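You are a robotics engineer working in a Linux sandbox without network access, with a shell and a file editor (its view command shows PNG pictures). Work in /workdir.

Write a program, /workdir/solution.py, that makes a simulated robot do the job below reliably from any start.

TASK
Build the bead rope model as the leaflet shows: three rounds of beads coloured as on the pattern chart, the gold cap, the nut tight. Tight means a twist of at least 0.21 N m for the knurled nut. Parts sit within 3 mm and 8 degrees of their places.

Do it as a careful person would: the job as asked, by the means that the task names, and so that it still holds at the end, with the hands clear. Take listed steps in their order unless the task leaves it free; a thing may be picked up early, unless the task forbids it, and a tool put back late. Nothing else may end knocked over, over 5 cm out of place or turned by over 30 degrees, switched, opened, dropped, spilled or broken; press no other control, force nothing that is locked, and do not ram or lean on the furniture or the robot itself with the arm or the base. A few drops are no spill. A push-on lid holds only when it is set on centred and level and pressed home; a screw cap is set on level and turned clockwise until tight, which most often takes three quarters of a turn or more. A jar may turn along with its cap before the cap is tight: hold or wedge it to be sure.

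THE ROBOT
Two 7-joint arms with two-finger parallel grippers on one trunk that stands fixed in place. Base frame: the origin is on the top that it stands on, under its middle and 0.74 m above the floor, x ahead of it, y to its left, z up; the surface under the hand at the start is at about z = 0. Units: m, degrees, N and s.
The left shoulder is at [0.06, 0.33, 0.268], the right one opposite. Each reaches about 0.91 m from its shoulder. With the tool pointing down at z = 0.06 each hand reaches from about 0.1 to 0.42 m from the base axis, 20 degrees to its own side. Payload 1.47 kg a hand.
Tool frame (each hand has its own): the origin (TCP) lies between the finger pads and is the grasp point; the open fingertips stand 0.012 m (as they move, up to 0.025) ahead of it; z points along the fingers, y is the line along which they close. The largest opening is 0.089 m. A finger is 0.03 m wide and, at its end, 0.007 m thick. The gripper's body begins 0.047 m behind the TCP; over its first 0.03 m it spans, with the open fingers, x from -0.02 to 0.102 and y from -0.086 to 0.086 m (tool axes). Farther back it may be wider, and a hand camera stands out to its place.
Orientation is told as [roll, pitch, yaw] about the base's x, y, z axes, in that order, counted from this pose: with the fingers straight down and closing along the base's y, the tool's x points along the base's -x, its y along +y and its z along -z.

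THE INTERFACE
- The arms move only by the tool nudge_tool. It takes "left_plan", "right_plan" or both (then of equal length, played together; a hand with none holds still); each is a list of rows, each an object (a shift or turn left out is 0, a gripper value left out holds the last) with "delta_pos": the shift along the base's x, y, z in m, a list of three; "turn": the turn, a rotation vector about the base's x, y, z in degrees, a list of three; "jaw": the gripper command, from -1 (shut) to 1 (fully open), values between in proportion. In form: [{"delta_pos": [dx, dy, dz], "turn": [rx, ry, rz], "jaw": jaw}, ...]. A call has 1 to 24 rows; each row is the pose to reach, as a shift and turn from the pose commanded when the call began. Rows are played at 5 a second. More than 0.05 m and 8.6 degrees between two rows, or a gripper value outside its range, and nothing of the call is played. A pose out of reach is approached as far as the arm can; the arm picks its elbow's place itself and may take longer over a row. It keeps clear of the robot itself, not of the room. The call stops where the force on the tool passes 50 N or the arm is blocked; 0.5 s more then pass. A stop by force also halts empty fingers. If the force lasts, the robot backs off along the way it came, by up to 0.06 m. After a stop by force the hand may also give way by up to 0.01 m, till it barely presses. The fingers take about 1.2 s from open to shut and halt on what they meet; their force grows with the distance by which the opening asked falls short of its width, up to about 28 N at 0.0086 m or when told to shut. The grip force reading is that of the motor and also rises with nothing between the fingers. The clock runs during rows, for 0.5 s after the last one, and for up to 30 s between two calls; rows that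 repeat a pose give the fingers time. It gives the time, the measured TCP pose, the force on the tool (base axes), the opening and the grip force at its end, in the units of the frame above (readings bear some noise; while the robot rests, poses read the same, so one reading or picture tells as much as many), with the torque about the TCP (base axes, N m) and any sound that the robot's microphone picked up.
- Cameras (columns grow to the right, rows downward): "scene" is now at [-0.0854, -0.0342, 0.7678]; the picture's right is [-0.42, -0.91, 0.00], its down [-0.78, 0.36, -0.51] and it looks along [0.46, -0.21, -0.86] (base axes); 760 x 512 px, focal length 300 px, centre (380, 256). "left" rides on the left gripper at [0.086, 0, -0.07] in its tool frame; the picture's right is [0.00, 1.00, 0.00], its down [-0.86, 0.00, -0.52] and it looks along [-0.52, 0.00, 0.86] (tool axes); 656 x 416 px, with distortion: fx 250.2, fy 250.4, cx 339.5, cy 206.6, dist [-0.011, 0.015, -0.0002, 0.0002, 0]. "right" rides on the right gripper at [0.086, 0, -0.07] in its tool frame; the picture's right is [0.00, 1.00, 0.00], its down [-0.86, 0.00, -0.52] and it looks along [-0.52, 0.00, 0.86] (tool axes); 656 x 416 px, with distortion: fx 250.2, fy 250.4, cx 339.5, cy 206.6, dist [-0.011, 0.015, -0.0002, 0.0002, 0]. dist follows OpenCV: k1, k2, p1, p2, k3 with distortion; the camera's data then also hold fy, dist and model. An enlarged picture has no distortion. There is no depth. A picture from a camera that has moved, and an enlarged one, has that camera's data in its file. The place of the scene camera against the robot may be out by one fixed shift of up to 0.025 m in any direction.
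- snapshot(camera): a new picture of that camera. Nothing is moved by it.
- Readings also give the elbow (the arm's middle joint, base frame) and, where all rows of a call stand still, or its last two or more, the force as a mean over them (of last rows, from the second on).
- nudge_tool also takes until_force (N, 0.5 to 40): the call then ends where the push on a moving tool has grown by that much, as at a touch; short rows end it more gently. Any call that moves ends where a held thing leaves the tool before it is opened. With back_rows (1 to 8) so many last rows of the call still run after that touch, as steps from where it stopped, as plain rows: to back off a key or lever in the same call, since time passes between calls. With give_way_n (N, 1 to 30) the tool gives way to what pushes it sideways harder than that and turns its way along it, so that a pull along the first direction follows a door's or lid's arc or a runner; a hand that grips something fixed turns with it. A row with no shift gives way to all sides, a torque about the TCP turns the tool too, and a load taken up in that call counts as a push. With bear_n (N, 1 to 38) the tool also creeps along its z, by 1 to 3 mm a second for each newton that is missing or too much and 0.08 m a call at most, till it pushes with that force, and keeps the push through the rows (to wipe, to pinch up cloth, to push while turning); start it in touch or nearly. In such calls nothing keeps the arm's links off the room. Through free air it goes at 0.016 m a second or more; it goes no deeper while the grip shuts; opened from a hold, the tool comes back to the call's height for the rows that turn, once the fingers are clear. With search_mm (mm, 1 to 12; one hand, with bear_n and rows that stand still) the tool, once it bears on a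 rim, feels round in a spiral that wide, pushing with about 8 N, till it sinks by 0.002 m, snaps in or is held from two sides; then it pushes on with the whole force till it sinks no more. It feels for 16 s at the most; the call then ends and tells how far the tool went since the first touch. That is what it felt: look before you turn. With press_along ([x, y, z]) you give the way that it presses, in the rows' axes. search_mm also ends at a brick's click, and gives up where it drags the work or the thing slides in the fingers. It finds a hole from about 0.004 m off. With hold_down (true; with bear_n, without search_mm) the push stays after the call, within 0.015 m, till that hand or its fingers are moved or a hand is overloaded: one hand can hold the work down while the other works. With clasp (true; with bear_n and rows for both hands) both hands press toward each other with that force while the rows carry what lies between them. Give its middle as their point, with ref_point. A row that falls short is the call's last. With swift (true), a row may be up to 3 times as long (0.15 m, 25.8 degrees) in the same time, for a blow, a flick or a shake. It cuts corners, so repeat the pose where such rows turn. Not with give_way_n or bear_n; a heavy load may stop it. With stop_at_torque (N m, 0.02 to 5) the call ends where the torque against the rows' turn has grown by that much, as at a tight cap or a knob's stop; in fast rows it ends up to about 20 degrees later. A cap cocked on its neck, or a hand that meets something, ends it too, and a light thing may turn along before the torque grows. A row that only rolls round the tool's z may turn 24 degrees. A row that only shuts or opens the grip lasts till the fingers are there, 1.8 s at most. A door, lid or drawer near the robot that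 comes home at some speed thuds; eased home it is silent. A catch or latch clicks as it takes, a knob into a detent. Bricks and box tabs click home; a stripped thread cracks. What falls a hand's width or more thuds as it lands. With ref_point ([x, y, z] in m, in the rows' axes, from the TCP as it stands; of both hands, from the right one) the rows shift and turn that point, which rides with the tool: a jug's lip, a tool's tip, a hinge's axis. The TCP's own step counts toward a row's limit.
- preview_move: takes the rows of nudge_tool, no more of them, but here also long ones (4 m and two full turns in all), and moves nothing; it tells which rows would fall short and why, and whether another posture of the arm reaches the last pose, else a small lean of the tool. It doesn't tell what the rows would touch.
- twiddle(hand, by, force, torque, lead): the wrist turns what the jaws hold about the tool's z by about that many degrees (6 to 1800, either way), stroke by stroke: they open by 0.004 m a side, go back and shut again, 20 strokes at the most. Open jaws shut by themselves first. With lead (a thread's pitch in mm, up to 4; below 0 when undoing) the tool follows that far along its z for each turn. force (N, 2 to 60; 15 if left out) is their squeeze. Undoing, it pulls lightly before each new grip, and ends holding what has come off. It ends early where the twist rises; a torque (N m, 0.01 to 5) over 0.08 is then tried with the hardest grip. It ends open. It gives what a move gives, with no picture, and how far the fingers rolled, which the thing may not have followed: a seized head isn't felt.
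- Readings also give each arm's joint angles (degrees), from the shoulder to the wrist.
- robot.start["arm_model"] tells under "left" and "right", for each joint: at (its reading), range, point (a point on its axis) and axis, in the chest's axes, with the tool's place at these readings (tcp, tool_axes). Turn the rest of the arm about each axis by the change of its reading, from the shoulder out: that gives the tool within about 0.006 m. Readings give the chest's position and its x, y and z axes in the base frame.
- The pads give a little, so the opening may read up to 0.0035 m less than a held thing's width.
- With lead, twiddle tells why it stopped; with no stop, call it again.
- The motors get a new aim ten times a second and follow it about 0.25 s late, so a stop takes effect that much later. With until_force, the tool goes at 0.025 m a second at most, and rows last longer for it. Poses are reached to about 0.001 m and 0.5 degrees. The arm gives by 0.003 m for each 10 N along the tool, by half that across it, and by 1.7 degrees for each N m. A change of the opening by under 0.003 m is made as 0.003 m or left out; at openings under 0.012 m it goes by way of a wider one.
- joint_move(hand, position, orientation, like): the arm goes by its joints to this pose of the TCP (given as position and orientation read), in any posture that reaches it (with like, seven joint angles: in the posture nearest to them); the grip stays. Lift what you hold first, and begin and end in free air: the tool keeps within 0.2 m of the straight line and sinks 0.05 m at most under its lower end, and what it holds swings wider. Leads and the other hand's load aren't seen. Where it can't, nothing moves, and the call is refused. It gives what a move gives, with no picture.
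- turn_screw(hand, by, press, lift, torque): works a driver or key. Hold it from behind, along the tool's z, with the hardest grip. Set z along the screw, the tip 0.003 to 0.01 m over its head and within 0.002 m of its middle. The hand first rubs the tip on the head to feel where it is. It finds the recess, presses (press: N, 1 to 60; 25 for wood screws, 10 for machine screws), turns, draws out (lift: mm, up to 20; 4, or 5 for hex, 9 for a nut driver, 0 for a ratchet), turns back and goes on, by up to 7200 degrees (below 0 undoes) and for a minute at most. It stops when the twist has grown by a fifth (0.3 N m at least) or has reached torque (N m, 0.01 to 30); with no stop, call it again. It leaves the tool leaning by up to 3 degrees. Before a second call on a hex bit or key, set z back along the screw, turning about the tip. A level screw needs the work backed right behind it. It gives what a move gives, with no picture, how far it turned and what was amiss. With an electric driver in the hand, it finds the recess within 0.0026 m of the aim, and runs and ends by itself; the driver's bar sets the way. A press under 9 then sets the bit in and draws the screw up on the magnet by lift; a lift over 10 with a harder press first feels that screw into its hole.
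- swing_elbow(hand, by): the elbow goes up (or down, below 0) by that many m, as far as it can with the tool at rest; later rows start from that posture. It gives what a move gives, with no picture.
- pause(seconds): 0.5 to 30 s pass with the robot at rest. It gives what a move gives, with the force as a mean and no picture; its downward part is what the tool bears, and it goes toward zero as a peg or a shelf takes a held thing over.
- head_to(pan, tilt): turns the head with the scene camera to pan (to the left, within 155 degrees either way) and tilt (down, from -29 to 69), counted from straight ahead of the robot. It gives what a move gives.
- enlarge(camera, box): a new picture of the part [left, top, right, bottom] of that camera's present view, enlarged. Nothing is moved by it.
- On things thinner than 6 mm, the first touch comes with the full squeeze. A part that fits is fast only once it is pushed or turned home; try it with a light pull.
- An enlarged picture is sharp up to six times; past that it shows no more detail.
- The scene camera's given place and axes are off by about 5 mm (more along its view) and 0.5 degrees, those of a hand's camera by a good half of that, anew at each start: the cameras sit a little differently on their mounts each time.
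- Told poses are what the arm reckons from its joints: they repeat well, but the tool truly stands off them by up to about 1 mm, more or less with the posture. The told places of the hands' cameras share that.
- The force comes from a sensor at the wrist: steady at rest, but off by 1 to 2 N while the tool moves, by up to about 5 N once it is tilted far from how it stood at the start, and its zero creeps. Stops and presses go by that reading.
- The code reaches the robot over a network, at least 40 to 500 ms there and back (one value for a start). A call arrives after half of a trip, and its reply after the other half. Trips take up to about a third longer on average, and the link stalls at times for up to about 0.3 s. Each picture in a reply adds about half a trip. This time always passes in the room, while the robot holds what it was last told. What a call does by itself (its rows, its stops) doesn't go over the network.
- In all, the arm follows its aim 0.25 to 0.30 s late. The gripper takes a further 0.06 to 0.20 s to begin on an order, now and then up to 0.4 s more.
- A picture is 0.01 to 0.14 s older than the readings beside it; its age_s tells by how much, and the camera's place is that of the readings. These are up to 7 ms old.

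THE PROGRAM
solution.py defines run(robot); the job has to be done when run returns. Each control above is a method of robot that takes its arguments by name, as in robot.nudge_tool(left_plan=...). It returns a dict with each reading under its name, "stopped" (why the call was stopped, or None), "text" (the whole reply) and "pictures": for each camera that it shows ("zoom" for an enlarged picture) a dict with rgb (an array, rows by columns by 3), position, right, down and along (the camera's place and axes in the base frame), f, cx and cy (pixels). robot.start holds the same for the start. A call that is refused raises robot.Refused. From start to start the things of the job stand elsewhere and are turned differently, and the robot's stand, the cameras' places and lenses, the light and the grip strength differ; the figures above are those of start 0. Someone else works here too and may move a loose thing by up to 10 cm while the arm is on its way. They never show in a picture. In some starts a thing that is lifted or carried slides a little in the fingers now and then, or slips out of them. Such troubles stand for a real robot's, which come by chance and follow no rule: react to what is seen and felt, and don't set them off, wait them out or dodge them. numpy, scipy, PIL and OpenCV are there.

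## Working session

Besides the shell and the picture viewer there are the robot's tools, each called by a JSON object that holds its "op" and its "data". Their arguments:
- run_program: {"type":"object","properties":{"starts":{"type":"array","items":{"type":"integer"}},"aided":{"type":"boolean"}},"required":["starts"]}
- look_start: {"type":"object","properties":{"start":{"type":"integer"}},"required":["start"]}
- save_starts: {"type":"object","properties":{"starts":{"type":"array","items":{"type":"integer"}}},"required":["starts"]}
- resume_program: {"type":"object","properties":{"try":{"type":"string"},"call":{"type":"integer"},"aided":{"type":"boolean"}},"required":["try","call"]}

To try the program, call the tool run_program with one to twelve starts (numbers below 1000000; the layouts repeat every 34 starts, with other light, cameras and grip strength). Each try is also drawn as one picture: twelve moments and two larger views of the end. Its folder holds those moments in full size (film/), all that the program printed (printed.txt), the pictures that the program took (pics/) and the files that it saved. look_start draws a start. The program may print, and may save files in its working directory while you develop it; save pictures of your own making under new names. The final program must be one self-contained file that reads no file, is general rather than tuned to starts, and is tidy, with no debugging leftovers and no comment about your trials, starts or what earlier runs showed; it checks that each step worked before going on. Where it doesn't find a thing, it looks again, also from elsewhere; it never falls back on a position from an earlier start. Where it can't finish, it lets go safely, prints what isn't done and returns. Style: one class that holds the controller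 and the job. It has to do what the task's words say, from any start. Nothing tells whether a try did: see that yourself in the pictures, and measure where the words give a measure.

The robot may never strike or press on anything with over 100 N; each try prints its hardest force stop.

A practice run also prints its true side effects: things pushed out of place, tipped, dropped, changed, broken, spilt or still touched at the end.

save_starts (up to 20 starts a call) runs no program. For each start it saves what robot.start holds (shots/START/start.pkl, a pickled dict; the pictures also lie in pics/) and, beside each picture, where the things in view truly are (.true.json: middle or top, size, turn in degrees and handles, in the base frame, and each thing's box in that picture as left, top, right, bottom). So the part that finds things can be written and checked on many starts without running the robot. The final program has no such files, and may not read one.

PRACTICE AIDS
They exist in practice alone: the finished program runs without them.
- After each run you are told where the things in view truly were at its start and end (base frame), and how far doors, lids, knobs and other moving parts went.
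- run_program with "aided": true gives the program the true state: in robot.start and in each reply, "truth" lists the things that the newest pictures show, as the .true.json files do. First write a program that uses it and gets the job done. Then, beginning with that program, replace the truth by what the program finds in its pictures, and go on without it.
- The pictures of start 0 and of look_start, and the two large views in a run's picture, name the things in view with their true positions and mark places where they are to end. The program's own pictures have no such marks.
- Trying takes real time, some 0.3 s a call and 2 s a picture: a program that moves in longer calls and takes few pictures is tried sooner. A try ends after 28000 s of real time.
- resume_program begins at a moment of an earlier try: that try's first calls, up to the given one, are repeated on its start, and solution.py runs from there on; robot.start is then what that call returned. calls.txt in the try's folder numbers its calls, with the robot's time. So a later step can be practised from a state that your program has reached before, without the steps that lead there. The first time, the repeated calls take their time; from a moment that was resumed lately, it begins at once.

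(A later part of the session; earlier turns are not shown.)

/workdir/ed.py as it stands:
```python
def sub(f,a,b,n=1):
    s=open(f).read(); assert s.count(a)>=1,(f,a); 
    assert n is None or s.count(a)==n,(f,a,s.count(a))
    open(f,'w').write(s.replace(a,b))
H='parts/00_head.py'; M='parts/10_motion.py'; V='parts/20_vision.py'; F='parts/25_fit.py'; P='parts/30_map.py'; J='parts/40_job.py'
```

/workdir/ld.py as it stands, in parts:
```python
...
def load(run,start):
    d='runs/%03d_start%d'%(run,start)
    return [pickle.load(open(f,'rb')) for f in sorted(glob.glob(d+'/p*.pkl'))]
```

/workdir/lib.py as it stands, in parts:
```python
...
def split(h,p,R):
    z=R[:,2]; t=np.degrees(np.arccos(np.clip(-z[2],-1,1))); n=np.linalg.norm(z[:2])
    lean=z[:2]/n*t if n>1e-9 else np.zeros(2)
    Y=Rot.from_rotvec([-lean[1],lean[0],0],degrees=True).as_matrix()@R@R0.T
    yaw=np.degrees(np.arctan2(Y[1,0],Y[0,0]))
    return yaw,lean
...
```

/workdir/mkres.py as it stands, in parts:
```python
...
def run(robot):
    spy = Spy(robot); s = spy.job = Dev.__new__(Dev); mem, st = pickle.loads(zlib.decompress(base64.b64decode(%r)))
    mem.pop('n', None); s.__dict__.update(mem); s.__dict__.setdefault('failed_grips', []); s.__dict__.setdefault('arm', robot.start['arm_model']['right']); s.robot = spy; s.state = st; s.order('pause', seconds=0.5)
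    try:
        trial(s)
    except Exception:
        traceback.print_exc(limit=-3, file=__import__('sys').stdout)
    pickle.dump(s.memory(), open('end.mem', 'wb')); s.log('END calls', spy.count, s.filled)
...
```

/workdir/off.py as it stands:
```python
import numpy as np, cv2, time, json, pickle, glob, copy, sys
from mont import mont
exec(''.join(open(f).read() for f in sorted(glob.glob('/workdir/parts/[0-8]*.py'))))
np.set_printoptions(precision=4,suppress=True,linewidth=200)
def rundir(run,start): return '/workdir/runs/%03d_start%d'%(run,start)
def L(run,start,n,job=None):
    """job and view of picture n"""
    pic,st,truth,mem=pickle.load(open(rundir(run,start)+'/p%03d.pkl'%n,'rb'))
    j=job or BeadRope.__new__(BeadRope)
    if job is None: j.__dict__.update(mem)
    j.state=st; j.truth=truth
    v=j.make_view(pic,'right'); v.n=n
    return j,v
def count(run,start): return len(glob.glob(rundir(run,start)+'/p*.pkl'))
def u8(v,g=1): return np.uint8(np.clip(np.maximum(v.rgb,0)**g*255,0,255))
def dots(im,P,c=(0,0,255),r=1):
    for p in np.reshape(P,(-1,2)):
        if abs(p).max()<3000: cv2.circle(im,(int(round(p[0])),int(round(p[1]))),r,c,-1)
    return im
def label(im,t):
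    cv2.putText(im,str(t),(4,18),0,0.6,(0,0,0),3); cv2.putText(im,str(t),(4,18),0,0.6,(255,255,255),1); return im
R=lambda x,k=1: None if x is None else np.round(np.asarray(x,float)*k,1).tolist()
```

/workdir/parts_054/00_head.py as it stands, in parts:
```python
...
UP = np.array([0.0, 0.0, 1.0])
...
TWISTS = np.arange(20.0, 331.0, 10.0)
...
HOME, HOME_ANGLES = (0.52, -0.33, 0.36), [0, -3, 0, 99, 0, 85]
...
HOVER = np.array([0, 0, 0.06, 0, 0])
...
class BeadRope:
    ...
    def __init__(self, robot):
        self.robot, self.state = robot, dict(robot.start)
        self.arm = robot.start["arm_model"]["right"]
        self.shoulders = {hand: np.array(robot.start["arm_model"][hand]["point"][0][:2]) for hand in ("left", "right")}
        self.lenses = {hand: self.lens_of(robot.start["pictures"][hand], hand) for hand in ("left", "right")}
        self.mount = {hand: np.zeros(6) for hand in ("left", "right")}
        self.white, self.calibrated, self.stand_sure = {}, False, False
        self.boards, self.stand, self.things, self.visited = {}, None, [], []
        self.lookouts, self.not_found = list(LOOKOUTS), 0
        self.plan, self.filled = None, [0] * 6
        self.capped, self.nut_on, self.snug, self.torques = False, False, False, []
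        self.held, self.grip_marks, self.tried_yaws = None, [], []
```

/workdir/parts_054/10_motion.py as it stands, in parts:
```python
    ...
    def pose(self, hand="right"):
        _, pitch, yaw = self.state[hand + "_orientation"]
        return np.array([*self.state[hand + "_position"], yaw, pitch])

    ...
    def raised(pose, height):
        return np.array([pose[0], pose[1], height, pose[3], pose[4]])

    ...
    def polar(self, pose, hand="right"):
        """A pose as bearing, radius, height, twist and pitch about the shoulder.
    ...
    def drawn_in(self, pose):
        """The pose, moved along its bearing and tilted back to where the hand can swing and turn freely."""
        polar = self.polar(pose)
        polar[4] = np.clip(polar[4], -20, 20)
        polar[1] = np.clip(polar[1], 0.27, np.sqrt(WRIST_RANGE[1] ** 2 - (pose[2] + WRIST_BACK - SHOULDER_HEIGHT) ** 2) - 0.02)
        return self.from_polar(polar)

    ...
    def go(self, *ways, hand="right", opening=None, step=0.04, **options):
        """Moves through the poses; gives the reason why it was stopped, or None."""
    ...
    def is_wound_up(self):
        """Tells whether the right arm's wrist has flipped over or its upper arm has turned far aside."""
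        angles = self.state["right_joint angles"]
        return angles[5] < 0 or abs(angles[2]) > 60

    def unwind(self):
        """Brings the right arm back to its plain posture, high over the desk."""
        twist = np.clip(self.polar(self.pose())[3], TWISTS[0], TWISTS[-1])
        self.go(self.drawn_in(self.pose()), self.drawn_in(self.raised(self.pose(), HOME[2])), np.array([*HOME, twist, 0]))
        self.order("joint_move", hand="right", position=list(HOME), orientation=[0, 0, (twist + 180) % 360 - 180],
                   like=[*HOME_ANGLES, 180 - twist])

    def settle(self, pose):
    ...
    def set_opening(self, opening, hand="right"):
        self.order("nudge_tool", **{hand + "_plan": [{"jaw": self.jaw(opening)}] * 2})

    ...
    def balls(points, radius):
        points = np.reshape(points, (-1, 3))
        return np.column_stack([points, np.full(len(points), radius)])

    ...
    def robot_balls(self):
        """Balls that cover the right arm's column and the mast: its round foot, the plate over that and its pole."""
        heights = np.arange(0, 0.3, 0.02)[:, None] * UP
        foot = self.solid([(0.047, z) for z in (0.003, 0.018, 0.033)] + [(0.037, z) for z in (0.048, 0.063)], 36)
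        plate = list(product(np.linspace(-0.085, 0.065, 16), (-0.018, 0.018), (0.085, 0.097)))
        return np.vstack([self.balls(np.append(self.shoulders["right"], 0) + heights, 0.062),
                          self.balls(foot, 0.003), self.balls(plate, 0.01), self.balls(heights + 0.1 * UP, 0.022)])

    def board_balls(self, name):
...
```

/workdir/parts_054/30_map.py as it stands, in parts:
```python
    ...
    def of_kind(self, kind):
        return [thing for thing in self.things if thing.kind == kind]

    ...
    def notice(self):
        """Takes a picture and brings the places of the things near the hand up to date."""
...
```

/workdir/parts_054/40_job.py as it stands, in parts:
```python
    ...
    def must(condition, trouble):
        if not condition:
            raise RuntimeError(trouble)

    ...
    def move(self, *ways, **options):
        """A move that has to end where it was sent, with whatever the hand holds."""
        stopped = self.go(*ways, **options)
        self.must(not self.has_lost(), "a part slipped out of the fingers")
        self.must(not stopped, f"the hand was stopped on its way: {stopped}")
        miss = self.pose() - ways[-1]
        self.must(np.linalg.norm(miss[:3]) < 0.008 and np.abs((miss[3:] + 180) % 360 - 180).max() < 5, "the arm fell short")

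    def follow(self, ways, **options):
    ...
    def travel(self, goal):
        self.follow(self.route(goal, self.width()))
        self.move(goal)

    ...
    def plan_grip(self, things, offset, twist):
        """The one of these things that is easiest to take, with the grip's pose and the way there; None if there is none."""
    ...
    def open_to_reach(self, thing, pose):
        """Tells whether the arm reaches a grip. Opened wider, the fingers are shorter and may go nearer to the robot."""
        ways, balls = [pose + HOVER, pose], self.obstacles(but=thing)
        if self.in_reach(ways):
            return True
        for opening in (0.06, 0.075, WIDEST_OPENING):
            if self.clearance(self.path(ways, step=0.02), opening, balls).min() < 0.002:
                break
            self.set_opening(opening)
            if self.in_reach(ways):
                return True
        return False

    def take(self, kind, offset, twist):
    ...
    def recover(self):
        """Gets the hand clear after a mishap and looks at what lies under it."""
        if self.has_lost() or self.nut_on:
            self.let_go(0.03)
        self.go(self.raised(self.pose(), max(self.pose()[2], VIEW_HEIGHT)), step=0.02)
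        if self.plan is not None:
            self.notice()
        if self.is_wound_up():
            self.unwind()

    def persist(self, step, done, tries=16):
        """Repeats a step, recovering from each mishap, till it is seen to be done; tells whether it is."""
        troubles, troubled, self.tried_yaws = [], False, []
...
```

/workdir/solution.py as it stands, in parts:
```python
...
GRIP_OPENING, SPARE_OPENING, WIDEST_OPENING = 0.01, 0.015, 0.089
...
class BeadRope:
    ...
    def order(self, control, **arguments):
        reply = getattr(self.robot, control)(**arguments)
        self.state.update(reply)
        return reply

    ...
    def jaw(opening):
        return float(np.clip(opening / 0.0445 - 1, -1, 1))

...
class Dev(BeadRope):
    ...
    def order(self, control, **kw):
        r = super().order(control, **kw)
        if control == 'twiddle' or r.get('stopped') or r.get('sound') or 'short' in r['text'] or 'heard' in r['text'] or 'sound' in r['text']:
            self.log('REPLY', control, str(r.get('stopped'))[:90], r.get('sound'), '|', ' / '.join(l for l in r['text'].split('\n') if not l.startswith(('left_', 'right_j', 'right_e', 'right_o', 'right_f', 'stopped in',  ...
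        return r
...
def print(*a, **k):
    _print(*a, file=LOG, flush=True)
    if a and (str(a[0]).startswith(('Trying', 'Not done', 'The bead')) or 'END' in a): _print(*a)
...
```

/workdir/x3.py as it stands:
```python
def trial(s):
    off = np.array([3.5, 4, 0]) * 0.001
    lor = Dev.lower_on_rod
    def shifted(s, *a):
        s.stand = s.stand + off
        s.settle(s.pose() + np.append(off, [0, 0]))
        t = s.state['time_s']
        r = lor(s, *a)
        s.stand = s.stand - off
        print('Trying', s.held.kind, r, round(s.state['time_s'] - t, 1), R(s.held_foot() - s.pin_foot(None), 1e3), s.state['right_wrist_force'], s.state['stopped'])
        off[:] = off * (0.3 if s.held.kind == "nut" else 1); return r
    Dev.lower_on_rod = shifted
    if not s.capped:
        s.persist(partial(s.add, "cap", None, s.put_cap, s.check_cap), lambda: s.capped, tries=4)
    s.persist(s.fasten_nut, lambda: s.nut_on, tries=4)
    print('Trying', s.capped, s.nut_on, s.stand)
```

View /workdir/v/a.png

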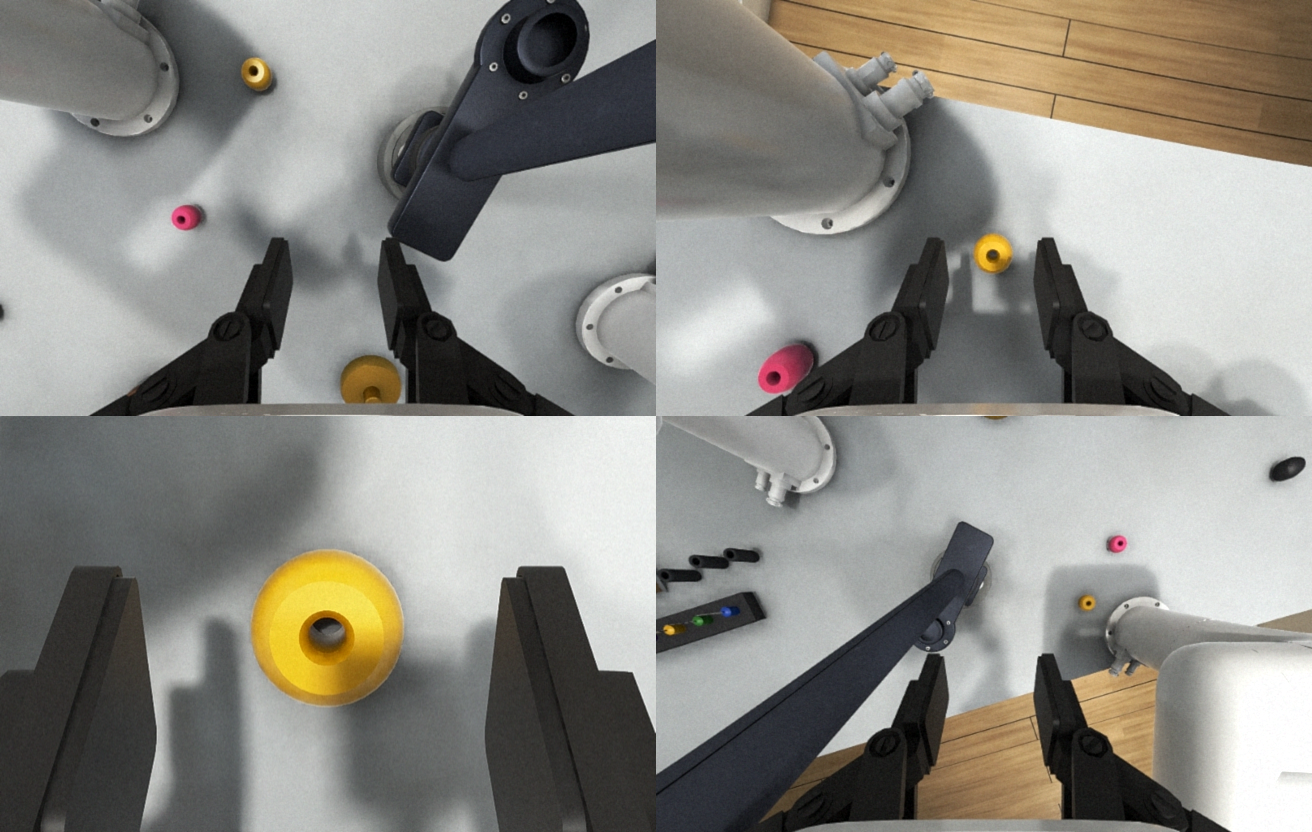

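```bash
cd /workdir && rm -f v/a.png && cat > t56.py <<'EOF'
import json,cv2,numpy as np,sys
d='runs/056_start30048/pics/'
def proj(j,P):
    R=np.array([j['right'],j['down'],j['along']]).T; l=(np.array(P)-j['position'])@R
    return np.where(l[...,2:]>0.01,np.array([j['cx'],j['cy']])+j['f']*l[...,:2]/l[...,2:],np.nan)
def onplane(j,p):
    R=np.array([j['right'],j['down'],j['along']]).T; r=R@np.array([(p[0]-j['cx'])/j['f'],(p[1]-j['cy'])/j['f'],1]); o=np.array(j['position'])
    return o-r*o[1]/r[1]
j=json.load(open(d+'685_right.json'))
for p in [(470,160),(560,125),(650,92),(560,85),(560,165),(650,42),(650,142)]: print(p,onplane(j,p).round(3))
j=json.load(open(d+'701_right.json'))
for p in [(295,168),(200,250),(100,335),(20,400),(100,290),(130,360)]: print(p,onplane(j,p).round(3))
ims=[]
lean=float(sys.argv[1])
for n in ('685_right','701_right','720_right'):
    j=json.load(open(d+n+'.json')); im=cv2.imread(d+n+'.png')
    for z in np.arange(0.1,0.7,0.02):
        for a in np.arange(0,360,20):
            q=proj(j,[-lean*(z-0.1)-0.005+0.02*np.cos(np.radians(a)),0.02*np.sin(np.radians(a)),z])
            if np.isfinite(q).all() and abs(q).max()<2000: cv2.circle(im,(int(q[0]),int(q[1])),1,(0,255,0),-1)
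    ims.append(im)
cv2.imwrite('v/a.png',np.vstack([np.hstack(ims[:2]),np.hstack([ims[2],ims[2]*0])]))
EOF
python3 t56.py 0.15; cat > x4.py <<'EOF'
def trial(s):
    show = lambda r: print('Trying', ' / '.join(l for l in r['text'].split('\n') if not l.startswith(('left_', 'chest', 'head', 'truth', 'right_e')))[:700])
    show(s.robot.start)
    show(s.order("nudge_tool", right_plan=[{"jaw": s.jaw(GRIP_OPENING)}] * 2))
    show(s.order("pause", seconds=0.5))
EOF
python3 mkres.py 57 30048 134 x4.py; python3 - <<'EOF'
p='/workdir/solution.py'; s=open(p).read()
s=s.replace("s.state = st; s.order('pause', seconds=0.5)","s.state = st; s.state.update(robot.start)")
open(p,'w').write(s)
EOF
```

```text
(470, 160) [0.  0.  0.1]
(560, 125) [-0.018  0.     0.163]
(650, 92) [-0.026  0.     0.194]
(560, 85) [-0.042  0.     0.147]
(560, 165) [0.001 0.    0.177]
(650, 42) [-0.049  0.     0.182]
(650, 142) [-0.007  0.     0.204]
(295, 168) [-0.011  0.     0.121]
(200, 250) [-0.054  0.     0.32 ]
(100, 335) [-0.066  0.     0.377]
(20, 400) [-0.068 -0.     0.399]
(100, 290) [-0.041  0.     0.384]
(130, 360) [-0.106  0.     0.349]
```

View /workdir/v/a.png

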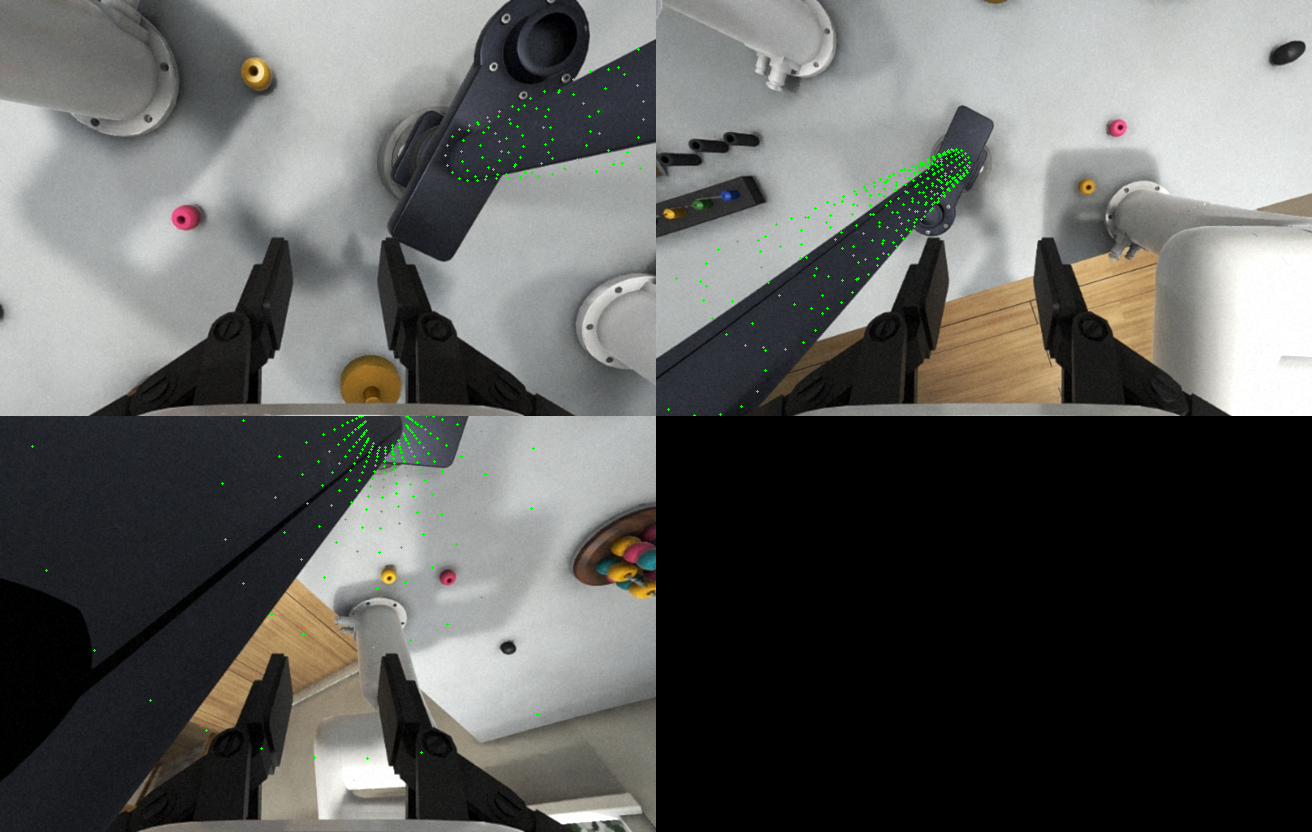

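{"op": "resume_program", "data": {"try": "056_start30048", "call": 638, "aided": true}}

```text
start 30048: the program ran to its end; ended at 895 s after 2 calls; force stops 0; side effects: none; picture: runs/058_start30048/film.png
truly, at the start (base frame, m): pin stand middle [0.445, -0.137, 0.068], turned 153.0 degrees; pink model bead middle [0.443, -0.343, 0.011], turned -123.0 degrees; yellow model bead middle [0.382, -0.279, 0.011], turned -44.0 degrees; teal model bead middle [0.602, -0.365, 0.011], turned 23.0 degrees; pink model bead middle [0.105, 0.143, 0.011], turned -24.0 degrees; yellow model bead middle [0.185, -0.127, 0.011], turned 119.0 degrees; teal model bead middle [0.554, -0.205, 0.011], turned -76.0 degrees; teal model bead middle [0.474, -0.39, 0.011], turned 112.0 degrees; pink model bead middle [0.579, -0.308, 0.011], turned -4.0 degrees; yellow model bead middle [0.168, -0.031, 0.011], turned -155.0 degrees; teal model bead middle [0.34, -0.014, 0.011], turned -100.0 degrees; pink model bead middle [0.128, 0.016, 0.011], turned -177.0 degrees; yellow model bead middle [0.339, -0.232, 0.011], turned 5.0 degrees; yellow model bead middle [0.426, -0.462, 0.011], turned 147.0 degrees; teal model bead middle [0.307, -0.346, 0.011], turned -13.0 degrees; pink model bead middle [0.391, -0.521, 0.011], turned -108.0 degrees
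truly, at the end (base frame, m): pin stand middle [0.445, -0.137, 0.068], turned 153.0 degrees; pink model bead middle [0.443, -0.103, 0.037], turned -120.0 degrees; yellow model bead middle [0.474, -0.151, 0.037], turned -17.0 degrees; teal model bead middle [0.475, -0.151, 0.081], turned -8.0 degrees; pink model bead middle [0.474, -0.151, 0.059], turned -62.0 degrees; yellow model bead middle [0.474, -0.119, 0.059], turned 98.0 degrees; teal model bead middle [0.473, -0.118, 0.037], turned -35.0 degrees; teal model bead middle [0.416, -0.122, 0.081], turned 169.0 degrees; pink model bead middle [0.447, -0.169, 0.037], turned 10.0 degrees; yellow model bead middle [0.418, -0.154, 0.059], turned 157.0 degrees; teal model bead middle [0.418, -0.155, 0.037], turned -106.0 degrees; pink model bead middle [0.473, -0.119, 0.081], turned -173.0 degrees; yellow model bead middle [0.416, -0.121, 0.037], turned 41.0 degrees; yellow model bead middle [0.448, -0.17, 0.081], turned -156.0 degrees; teal model bead middle [0.442, -0.104, 0.059], turned 29.0 degrees; pink model bead middle [0.417, -0.122, 0.059], turned -41.0 degrees
Trying time_s: 891.8 / right_position: [-0.0002, -0.1898, 0.0308] / right_orientation: [-0.1, 30.1, 55.6] / right_wrist_force: [1.2, 0.2, 1.3] / right_ft_torque: [0.05, 0.11, -0.11] / right_gripper_width: 0.0441 / right_finger_force: 0.0 / right_joint angles: [90.1, -15.8, 2.3, 172.4, 23.4, 50.9, -162.7] / right joints allow a turn about the tool's z of: [350.0, -10.0]
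Trying time_s: 893.8 / right_position: [-0.0002, -0.1896, 0.0309] / right_orientation: [-0.1, 30.0, 56.0] / right_wrist_force: [1.1, 0.1, 1.1] / right_mean force: [1.07, 0.1, 1.05] / right_ft_torque: [0.06, 0.12, -0.11] / right_gripper_width: 0.0101 / right_finger_force: 0.0 / right_joint angles: [90.2, -15.7, 2.4, 172.3, 23.2, 50.9, -162.8] / right joints allow a turn about the tool's z of: [350.0, -10.0]
Trying time_s: 895.0 / right_position: [-0.0002, -0.1896, 0.0309] / right_orientation: [-0.1, 30.0, 56.0] / right_wrist_force: [1.0, 0.1, 1.1] / right_mean force: [1.06, 0.07, 1.02] / right_ft_torque: [0.06, 0.1, -0.1] / right_gripper_width: 0.0101 / right_finger_force: 0.1 / right_joint angles: [90.2, -15.7, 2.4, 172.3, 23.2, 50.9, -162.8]
```

```bash
cd /workdir && python3 - <<'EOF'
import json,numpy as np
d='runs/056_start30048/pics/'
for n,p in (('685_right',(256,74)),('688_right',(337,253)),('701_right',(432,187)),('720_right',(388,160))):
    j=json.load(open(d+n+'.json'));R=np.array([j['right'],j['down'],j['along']]).T; r=R@np.array([(p[0]-j['cx'])/j['f'],(p[1]-j['cy'])/j['f'],1]); o=np.array(j['position'])
    print(n,(o+r*(0.012-o[2])/r[2]).round(3))
EOF
rm -f v/a.png; sed -i 's/-0.005+0.02\*np.cos/+0.022*np.cos/; s/,0.02\*np.sin/,0.022*np.sin/' t56.py; python3 t56.py 0.235 >/dev/null
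```

```text
685_right [ 0.001 -0.197  0.012]
688_right [ 0.001 -0.197  0.012]
701_right [ 0.056 -0.215  0.012]
720_right [ 0.056 -0.222  0.012]
```

View /workdir/v/a.png

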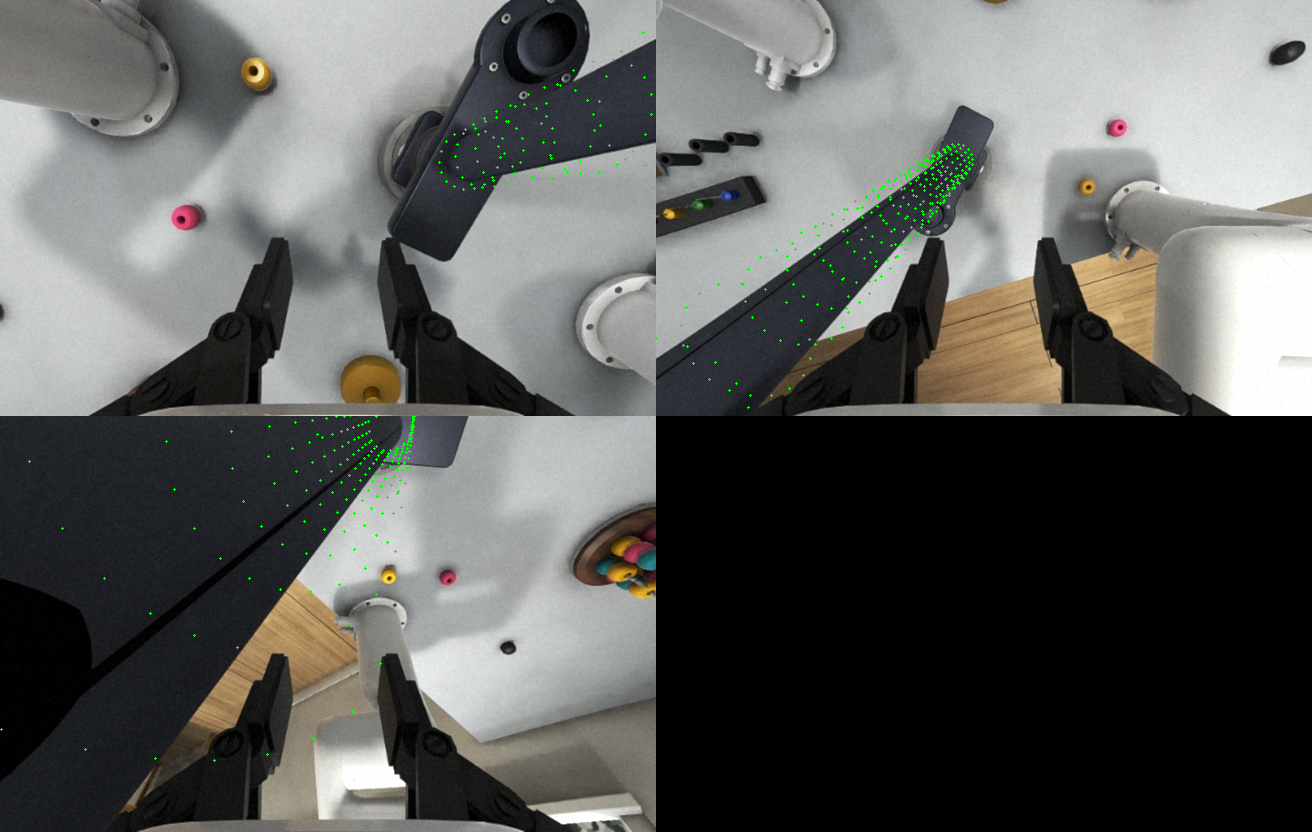

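```bash
cd /workdir && cat > e39.py <<'EOF'
from ed import *
sub(M,'''        """Balls that cover the right arm's column and the mast: its round foot, the plate over that and its pole."""
        heights = np.arange(0, 0.3, 0.02)[:, None] * UP
''','''        """Balls that cover the right arm's column and the mast: its round foot, the plate over that and its leaning pole."""
        column = np.append(self.shoulders["right"], 0) + np.arange(0, 0.3, 0.02)[:, None] * UP
''')
sub(M,'''        return np.vstack([self.balls(np.append(self.shoulders["right"], 0) + heights, 0.062),
                          self.balls(foot, 0.003), self.balls(plate, 0.01), self.balls(heights + 0.1 * UP, 0.022)])
''','''        pole = np.linspace((0, 0, 0.1), (-0.15, 0, 0.74), 40)
        return np.vstack([self.balls(column, 0.062), self.balls(foot, 0.003), self.balls(plate, 0.01), self.balls(pole, 0.022)])
''')
EOF
python3 e39.py; cat > t57.py <<'EOF'
from off import *
j,v=L(57,30048,134); print(j.pose(), j.filled, [(t.kind,R(t.place[:2],1e3)) for t in j.things]); j.held=None
y=j.of_kind('yellow')[0]
print(j.polar(j.pose()))
for place in ((-0.004,-0.197),(0.056,-0.218)):
    y.place=np.array([*place,0.012]); j.grip_marks=[]
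    for k in range(6):
        t0=time.time(); r=j.plan_grip([y],-0.005,250)
        if r is None: print('none',time.time()-t0); break
        print(place, R(j.polar(r[1]),[1,1e3,1e3,1,1]), [R(j.polar(w),[1,1e3,1e3,1,1]) for w in r[2]], round(time.time()-t0,1))
        j.grip_marks+=[r[1],r[1]]
EOF
python3 t57.py
```

```text
[-0.0016 -0.1925  0.0902 55.8    30.3   ] [3, 3, 3, 2, 3, 2] [('pink', [171.1, -211.0]), ('yellow', [-1.9, -195.3]), ('cap', [284.7, 79.1]), ('nut', [386.9, -386.4])]
[114.1324   0.1507   0.0902 301.6676  30.3   ]
(-0.004, -0.197) [115.3, 149.4, 31.3, 150.4, -20.0] [[84.1, 270.0, 240.0, 301.7, 20.0], [85.3, 270.0, 240.0, 150.4, -20.0]] 1.3
(-0.004, -0.197) [115.2, 149.2, 31.3, 320.5, 20.0] [[84.1, 270.0, 190.0, 301.7, 20.0], [85.2, 270.0, 190.0, 320.5, 20.0]] 0.8
(-0.004, -0.197) [114.1, 151.2, 30.7, 311.6, 30.0] [[84.1, 270.0, 190.0, 301.7, 20.0], [84.1, 270.0, 190.0, 311.6, 20.0]] 2.3
(-0.004, -0.197) [113.9, 150.5, 30.7, 121.8, -30.0] [[84.1, 270.0, 240.0, 301.7, 20.0], [83.9, 270.0, 240.0, 121.8, -20.0]] 2.9
(-0.004, -0.197) [113.1, 153.5, 29.4, 312.6, 40.0] [[84.1, 270.0, 190.0, 301.7, 20.0], [83.1, 270.0, 190.0, 312.6, 20.0]] 3.9
(-0.004, -0.197) [112.3, 149.4, 29.4, 283.4, 40.0] [[84.1, 270.0, 190.0, 301.7, 20.0], [82.3, 270.0, 190.0, 283.4, 20.0]] 5.2
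(0.056, -0.218) [92.0, 117.7, 30.7, 180.0, -30.0] [[84.1, 270.0, 190.0, 301.7, 20.0], [77.0, 270.0, 190.0, 180.0, -20.0]] 0.1
(0.056, -0.218) [93.4, 116.9, 30.7, 208.6, -30.0] [[84.1, 270.0, 190.0, 301.7, 20.0], [63.4, 270.0, 190.0, 208.6, -20.0]] 0.1
(0.056, -0.218) [90.7, 116.9, 30.7, 151.4, -30.0] [[84.1, 270.0, 190.0, 301.7, 20.0], [75.7, 270.0, 190.0, 151.4, -20.0]] 0.1
(0.056, -0.218) [89.9, 115.7, 30.7, 312.1, 30.0] [[84.1, 270.0, 190.0, 301.7, 20.0], [89.9, 270.0, 190.0, 312.1, 20.0]] 0.1
(0.056, -0.218) [94.2, 115.7, 30.7, 47.9, 30.0] [[84.1, 270.0, 190.0, 301.7, 20.0], [79.2, 270.0, 190.0, 47.9, 20.0]] 0.1
(0.056, -0.218) [89.2, 122.6, 27.6, 332.8, 50.0] [[84.1, 270.0, 190.0, 301.7, 20.0], [89.2, 270.0, 190.0, 332.8, 20.0]] 0.1
```

```bash
cd /workdir && cat > e40.py <<'EOF'
from ed import *
sub(H,"        self.held, self.grip_marks, self.tried_yaws = None, [], []\n","        self.held, self.grip_marks, self.tried_yaws, self.fell_short = None, [], [], False\n") if 'self.grip_marks, self.tried_yaws = None' in open(H).read() else sub(M,"        self.held, self.grip_marks, self.tried_yaws = None, [], []\n","        self.held, self.grip_marks, self.tried_yaws, self.fell_short = None, [], [], False\n")
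sub(M,'''    def unwind(self):
        """Brings the right arm back to its plain posture, high over the desk."""
        twist = np.clip(self.polar(self.pose())[3], TWISTS[0], TWISTS[-1])
        self.go(self.drawn_in(self.pose()), self.drawn_in(self.raised(self.pose(), HOME[2])), np.array([*HOME, twist, 0]))
        self.order("joint_move", hand="right", position=list(HOME), orientation=[0, 0, (twist + 180) % 360 - 180],
                   like=[*HOME_ANGLES, 180 - twist])
''','''    def home(self):
        """A pose high over the desk, straight ahead of the shoulder, at the present twist."""
        return np.array([*HOME, np.clip(self.polar(self.pose())[3], TWISTS[0], TWISTS[-1]), 0])

    def unwind(self):
        """Brings the right arm home and back to its plain posture."""
        home = self.home()
        self.go(self.drawn_in(self.pose()), self.drawn_in(self.raised(self.pose(), HOME[2])), home)
        self.order("joint_move", hand="right", position=list(HOME), orientation=[0, 0, (home[3] + 180) % 360 - 180],
                   like=[*HOME_ANGLES, 180 - home[3]])
''')
sub(J,'''        self.must(np.linalg.norm(miss[:3]) < 0.008 and np.abs((miss[3:] + 180) % 360 - 180).max() < 5, "the arm fell short")
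''','''        self.fell_short = np.linalg.norm(miss[:3]) > 0.008 or np.abs((miss[3:] + 180) % 360 - 180).max() > 5
        self.must(not self.fell_short, "the arm fell short")
''')
sub(J,'''            self.set_opening(opening)
            self.move(pose + HOVER)
            return
''','''            self.set_opening(opening)
            self.move(pose + HOVER)
            self.notice()
            return
''')
sub(J,'''        """Gets the hand clear after a mishap and looks at what lies under it."""''','''        """Gets the hand clear after a mishap and looks at what lies under it; an arm that fell short starts anew from home."""''')
sub(J,'''        if self.is_wound_up():
            self.unwind()
''','''        if self.is_wound_up():
            self.unwind()
        elif self.fell_short:
            self.travel(self.home())
''')
EOF
python3 e40.py; cat > x5.py <<'EOF'
def trial(s):
    s.held = None; s.fell_short = FS; s.grip_marks = []
    if FS: s.recover()
    for level, pin in ((2, 3), (2, 5)):
        step = partial(s.add, s.plan[level][pin], pin, partial(s.thread_bead, pin), partial(s.check_bead, pin))
        print('Trying', s.persist(step, lambda: s.filled[pin] > level))
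EOF
sed 's/FS/False/g' x5.py > x3.py; python3 mkres.py 57 30048 134 x3.py
```

```text
(no output)
```

{"op": "resume_program", "data": {"try": "056_start30048", "call": 641, "aided": true}}

```text
start 30048: the program ran to its end; ended at 1074 s after 121 calls; force stops 0; side effects: none; picture: runs/059_start30048/film.png
truly, at the start (base frame, m): pin stand middle [0.445, -0.137, 0.068], turned 153.0 degrees; pink model bead middle [0.443, -0.343, 0.011], turned -123.0 degrees; yellow model bead middle [0.382, -0.279, 0.011], turned -44.0 degrees; teal model bead middle [0.602, -0.365, 0.011], turned 23.0 degrees; pink model bead middle [0.105, 0.143, 0.011], turned -24.0 degrees; yellow model bead middle [0.185, -0.127, 0.011], turned 119.0 degrees; teal model bead middle [0.554, -0.205, 0.011], turned -76.0 degrees; teal model bead middle [0.474, -0.39, 0.011], turned 112.0 degrees; pink model bead middle [0.579, -0.308, 0.011], turned -4.0 degrees; yellow model bead middle [0.168, -0.031, 0.011], turned -155.0 degrees; teal model bead middle [0.34, -0.014, 0.011], turned -100.0 degrees; pink model bead middle [0.128, 0.016, 0.011], turned -177.0 degrees; yellow model bead middle [0.339, -0.232, 0.011], turned 5.0 degrees; yellow model bead middle [0.426, -0.462, 0.011], turned 147.0 degrees; teal model bead middle [0.307, -0.346, 0.011], turned -13.0 degrees; pink model bead middle [0.391, -0.521, 0.011], turned -108.0 degrees
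truly, at the end (base frame, m): pin stand middle [0.445, -0.137, 0.068], turned 153.0 degrees; pink model bead middle [0.443, -0.103, 0.037], turned -120.0 degrees; yellow model bead middle [0.474, -0.151, 0.037], turned -17.0 degrees; teal model bead middle [0.475, -0.151, 0.081], turned -8.0 degrees; pink model bead middle [0.474, -0.151, 0.059], turned -62.0 degrees; yellow model bead middle [0.474, -0.119, 0.059], turned 98.0 degrees; teal model bead middle [0.473, -0.118, 0.037], turned -35.0 degrees; teal model bead middle [0.416, -0.122, 0.081], turned 169.0 degrees; pink model bead middle [0.447, -0.169, 0.037], turned 10.0 degrees; yellow model bead middle [0.418, -0.154, 0.059], turned 157.0 degrees; teal model bead middle [0.418, -0.155, 0.037], turned -106.0 degrees; pink model bead middle [0.473, -0.119, 0.081], turned -173.0 degrees; yellow model bead middle [0.416, -0.121, 0.037], turned 41.0 degrees; yellow model bead middle [0.448, -0.17, 0.081], turned -156.0 degrees; teal model bead middle [0.443, -0.104, 0.059], turned 30.0 degrees; pink model bead middle [0.417, -0.122, 0.059], turned -41.0 degrees
Trying True
Trying True
```

```bash
cd /workdir && cut -c1-200 runs/059_start30048/log.txt; sed 's/FS/True/g' x5.py > x3.py; python3 mkres.py 57 30048 134 x3.py
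```

```text
 898.2 c1 p0 plan_grip ('yellow', [-1.9, -195.3], [150.4, -20.0], [0.24, 0.24], np.float64(-0.005))
 911.8 c9 p2 take (0.0441, None)
 911.8 c9 p2 plan_grip ('yellow', [59.9, -214.9], [180.0, -30.0], [0.19, 0.19], np.float64(-0.005))
 921.7 c17 p5 fit_resting (0.81, [0.2, -0.6], [0.0, -0.0, 1.0])
 929.5 c21 p5 take (0.0268, [4.6, -0.0, 19.3])
 945.0 REPLY nudge_tool stopped in row 13 (right hand): the force on the tool changed by as much as was asked; the None | right_position: [0.5149, -0.3364, 0.0308] / right_wrist_force: [0.7, 0.4, 0.7]
 947.9 c30 p5 put_down (4, [444.5, -136.6, -86.5])
 947.9 c30 p5 plan_grip ('yellow', [509.2, -336.3], [249.4, 0.0], [0.19, 0.19], np.float64(-0.005))
 956.3 c38 p8 fit_resting (0.78, [0.4, -0.5], [-0.0, -0.0, 1.0])
 963.4 c42 p8 take (0.0289, [-4.5, -0.0, 19.0])
 969.3 c45 p8 right_posture ('LEFT', [13.0, -1.8, 18.0, 125.2, 0.1, 56.6, -62.3])
 971.6 c48 p9 fit_held [0.89, [-4.3, 0.1, 18.1], [-0.9, 0.3]]
 971.6 c48 p9 fit_stand [444.9, -136.3, -86.6]
 982.1 c56 p10 fit_held [0.88, [-3.7, 0.2, 17.5], [-1.0, 0.1]]
 982.1 c56 p10 fit_stand [444.8, -137.1, -86.6]
 986.8 c59 p10 lower (3, [92.0, 91.7], [-0.2, 0.1, 0.1])
 990.8 c63 p11 fit_stand [444.9, -136.5, -86.6]
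 990.8 c63 p11 seen_at (True, 'yellow', 0.74, [0.2, -0.2, 2.6], [0.2, -0.3])
 990.8 c63 p11 confirm (True, [3, 3, 3, 2, 3, 2])
Trying True
 990.8 c63 p11 plan_grip ('pink', [170.6, -209.7], [180.0, -20.0], [0.19, 0.19], np.float64(-0.005))
 994.3 c65 p11 right_posture ('LEFT', [13.2, -1.6, 18.1, 125.1, -0.3, 57.0, -61.9])
1003.2 c74 p14 fit_resting (0.75, [-0.4, -0.6], [0.0, -0.0, 1.0])
1010.1 c78 p14 take (0.0268, [4.6, -0.0, 18.2])
1024.5 REPLY nudge_tool stopped in row 12 (right hand): the force on the tool changed by as much as was asked; the None | right_position: [0.5121, -0.336, 0.0308] / right_wrist_force: [0.1, 0.5, 1.1] 
1027.2 c87 p14 put_down (3, [444.9, -136.5, -86.6])
1027.2 c87 p14 plan_grip ('pink', [510.3, -336.0], [20.2, 0.0], [0.19, 0.19], np.float64(-0.005))
1037.6 c95 p17 fit_resting (0.72, [-0.5, 0.3], [0.0, 0.0, 1.0])
1044.6 c99 p17 take (0.0289, [-5.0, 0.0, 17.6])
1050.5 c104 p18 fit_held [0.8, [-4.3, 0.1, 16.4], [-0.4, 0.1]]
1050.5 c104 p18 fit_stand [444.8, -136.2, -86.5]
1061.4 c112 p19 fit_held [0.84, [-4.4, 0.1, 16.6], [-0.8, -0.0]]
1061.4 c112 p19 fit_stand [444.9, -136.6, -86.5]
1068.7 c117 p19 lower (5, [92.0, 92.2], [-0.1, -0.1, 0.5])
1073.7 c121 p20 fit_stand [444.8, -136.1, -86.3]
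1073.7 c121 p20 seen_at (True, 'pink', 0.72, [0.5, 0.4, 2.3], [-0.3, -0.3])
1073.7 c121 p20 confirm (True, [3, 3, 3, 3, 3, 2])
Trying True
1073.7 END calls 121 [3, 3, 3, 3, 3, 3]
```

{"op": "resume_program", "data": {"try": "056_start30048", "call": 648, "aided": true}}

```text
start 30048: the program ran to its end; ended at 1107 s after 127 calls; force stops 0; side effects: none; picture: runs/060_start30048/film.png
truly, at the start (base frame, m): pin stand middle [0.445, -0.137, 0.068], turned 153.0 degrees; pink model bead middle [0.443, -0.343, 0.011], turned -123.0 degrees; yellow model bead middle [0.382, -0.279, 0.011], turned -44.0 degrees; teal model bead middle [0.602, -0.365, 0.011], turned 23.0 degrees; pink model bead middle [0.105, 0.143, 0.011], turned -24.0 degrees; yellow model bead middle [0.185, -0.127, 0.011], turned 119.0 degrees; teal model bead middle [0.554, -0.205, 0.011], turned -76.0 degrees; teal model bead middle [0.474, -0.39, 0.011], turned 112.0 degrees; pink model bead middle [0.579, -0.308, 0.011], turned -4.0 degrees; yellow model bead middle [0.168, -0.031, 0.011], turned -155.0 degrees; teal model bead middle [0.34, -0.014, 0.011], turned -100.0 degrees; pink model bead middle [0.128, 0.016, 0.011], turned -177.0 degrees; yellow model bead middle [0.339, -0.232, 0.011], turned 5.0 degrees; yellow model bead middle [0.426, -0.462, 0.011], turned 147.0 degrees; teal model bead middle [0.307, -0.346, 0.011], turned -13.0 degrees; pink model bead middle [0.391, -0.521, 0.011], turned -108.0 degrees
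truly, at the end (base frame, m): pin stand middle [0.445, -0.137, 0.068], turned 153.0 degrees; pink model bead middle [0.443, -0.103, 0.037], turned -120.0 degrees; yellow model bead middle [0.474, -0.151, 0.037], turned -17.0 degrees; teal model bead middle [0.475, -0.151, 0.081], turned -8.0 degrees; pink model bead middle [0.474, -0.151, 0.059], turned -62.0 degrees; yellow model bead middle [0.474, -0.119, 0.059], turned 98.0 degrees; teal model bead middle [0.473, -0.118, 0.037], turned -35.0 degrees; teal model bead middle [0.416, -0.122, 0.081], turned 169.0 degrees; pink model bead middle [0.447, -0.169, 0.037], turned 10.0 degrees; yellow model bead middle [0.419, -0.154, 0.059], turned 157.0 degrees; teal model bead middle [0.418, -0.155, 0.037], turned -106.0 degrees; pink model bead middle [0.473, -0.119, 0.081], turned -173.0 degrees; yellow model bead middle [0.416, -0.121, 0.037], turned 41.0 degrees; yellow model bead middle [0.448, -0.17, 0.081], turned -156.0 degrees; teal model bead middle [0.442, -0.104, 0.059], turned 29.0 degrees; pink model bead middle [0.417, -0.122, 0.059], turned -41.0 degrees
Trying True
Trying True
```

```bash
cd /workdir && cut -c1-200 runs/060_start30048/log.txt
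```

```text
 933.3 c12 p1 recover (5, [444.5, -136.6, -86.5])
 933.3 c12 p1 plan_grip ('yellow', [-1.9, -195.3], [320.5, 20.0], [0.36, 0.19], np.float64(-0.005))
 946.4 c19 p3 take (0.0441, None)
 946.4 c19 p3 plan_grip ('yellow', [59.9, -214.5], [180.0, -30.0], [0.19, 0.19], np.float64(-0.005))
 962.6 c30 p6 fit_resting (0.8, [0.2, -0.8], [0.0, -0.0, 1.0])
 970.5 c34 p6 take (0.0268, [5.0, -0.0, 19.2])
 986.8 REPLY nudge_tool stopped in row 12 (right hand): the force on the tool changed by as much as was asked; the None | right_position: [0.5151, -0.3355, 0.0307] / right_wrist_force: [0.8, 0.5, 0.8]
 989.6 c43 p6 put_down (4, [444.5, -136.6, -86.5])
 989.6 c43 p6 plan_grip ('yellow', [509.8, -335.5], [249.4, 0.0], [0.19, 0.19], np.float64(-0.005))
 998.8 c51 p9 fit_resting (0.78, [-0.6, -0.6], [-0.0, -0.0, 1.0])
1006.0 c55 p9 take (0.0289, [-4.8, -0.0, 17.5])
1013.1 c60 p10 fit_held [0.88, [-4.7, 0.1, 16.7], [-0.4, 0.4]]
1013.1 c60 p10 fit_stand [444.7, -136.2, -86.6]
1023.7 c68 p11 fit_held [0.89, [-4.0, 0.2, 16.1], [-0.7, 0.0]]
1023.7 c68 p11 fit_stand [445.0, -137.2, -86.7]
1027.2 c70 p11 lower (3, [93.0, 92.9], [-0.3, 0.1, 0.2])
1031.3 c74 p12 fit_stand [444.8, -136.6, -86.7]
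1031.3 c74 p12 seen_at (True, 'yellow', 0.75, [0.3, 0.6, 2.6], [-0.0, -0.9])
1031.3 c74 p12 confirm (True, [3, 3, 3, 2, 3, 2])
Trying True
1031.3 c74 p12 plan_grip ('pink', [169.9, -209.7], [180.0, -20.0], [0.19, 0.19], np.float64(-0.005))
1042.4 c84 p15 fit_resting (0.78, [-0.3, -0.7], [0.0, -0.0, 1.0])
1049.6 c88 p15 take (0.0268, [4.5, -0.0, 18.0])
1061.5 REPLY nudge_tool stopped in row 12 (right hand): the force on the tool changed by as much as was asked; the None | right_position: [0.5118, -0.3362, 0.0305] / right_wrist_force: [0.3, 0.5, 1.2]
1064.3 c96 p15 put_down (3, [444.8, -136.6, -86.7])
1064.3 c96 p15 plan_grip ('pink', [509.8, -336.2], [20.2, 0.0], [0.19, 0.19], np.float64(-0.005))
1074.8 c104 p18 fit_resting (0.77, [-0.1, 0.3], [0.0, 0.0, 1.0])
1081.8 c108 p18 take (0.0289, [-5.1, 0.0, 17.6])
1087.7 c113 p19 fit_held [0.88, [-3.9, 0.2, 16.5], [-0.9, -0.3]]
1087.7 c113 p19 fit_stand [444.7, -136.3, -86.6]
1098.5 c121 p20 fit_held [0.89, [-4.0, 0.1, 16.7], [-0.9, -0.3]]
1098.5 c121 p20 fit_stand [445.0, -136.4, -86.6]
1102.0 c123 p20 lower (5, [92.0, 92.8], [-0.3, 0.2, -0.2])
1106.1 c127 p21 fit_stand [444.8, -136.2, -86.4]
1106.1 c127 p21 seen_at (True, 'pink', 0.69, [0.4, 0.3, 2.3], [-0.3, -0.2])
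1106.1 c127 p21 confirm (True, [3, 3, 3, 3, 3, 2])
Trying True
1106.1 END calls 127 [3, 3, 3, 3, 3, 3]
```

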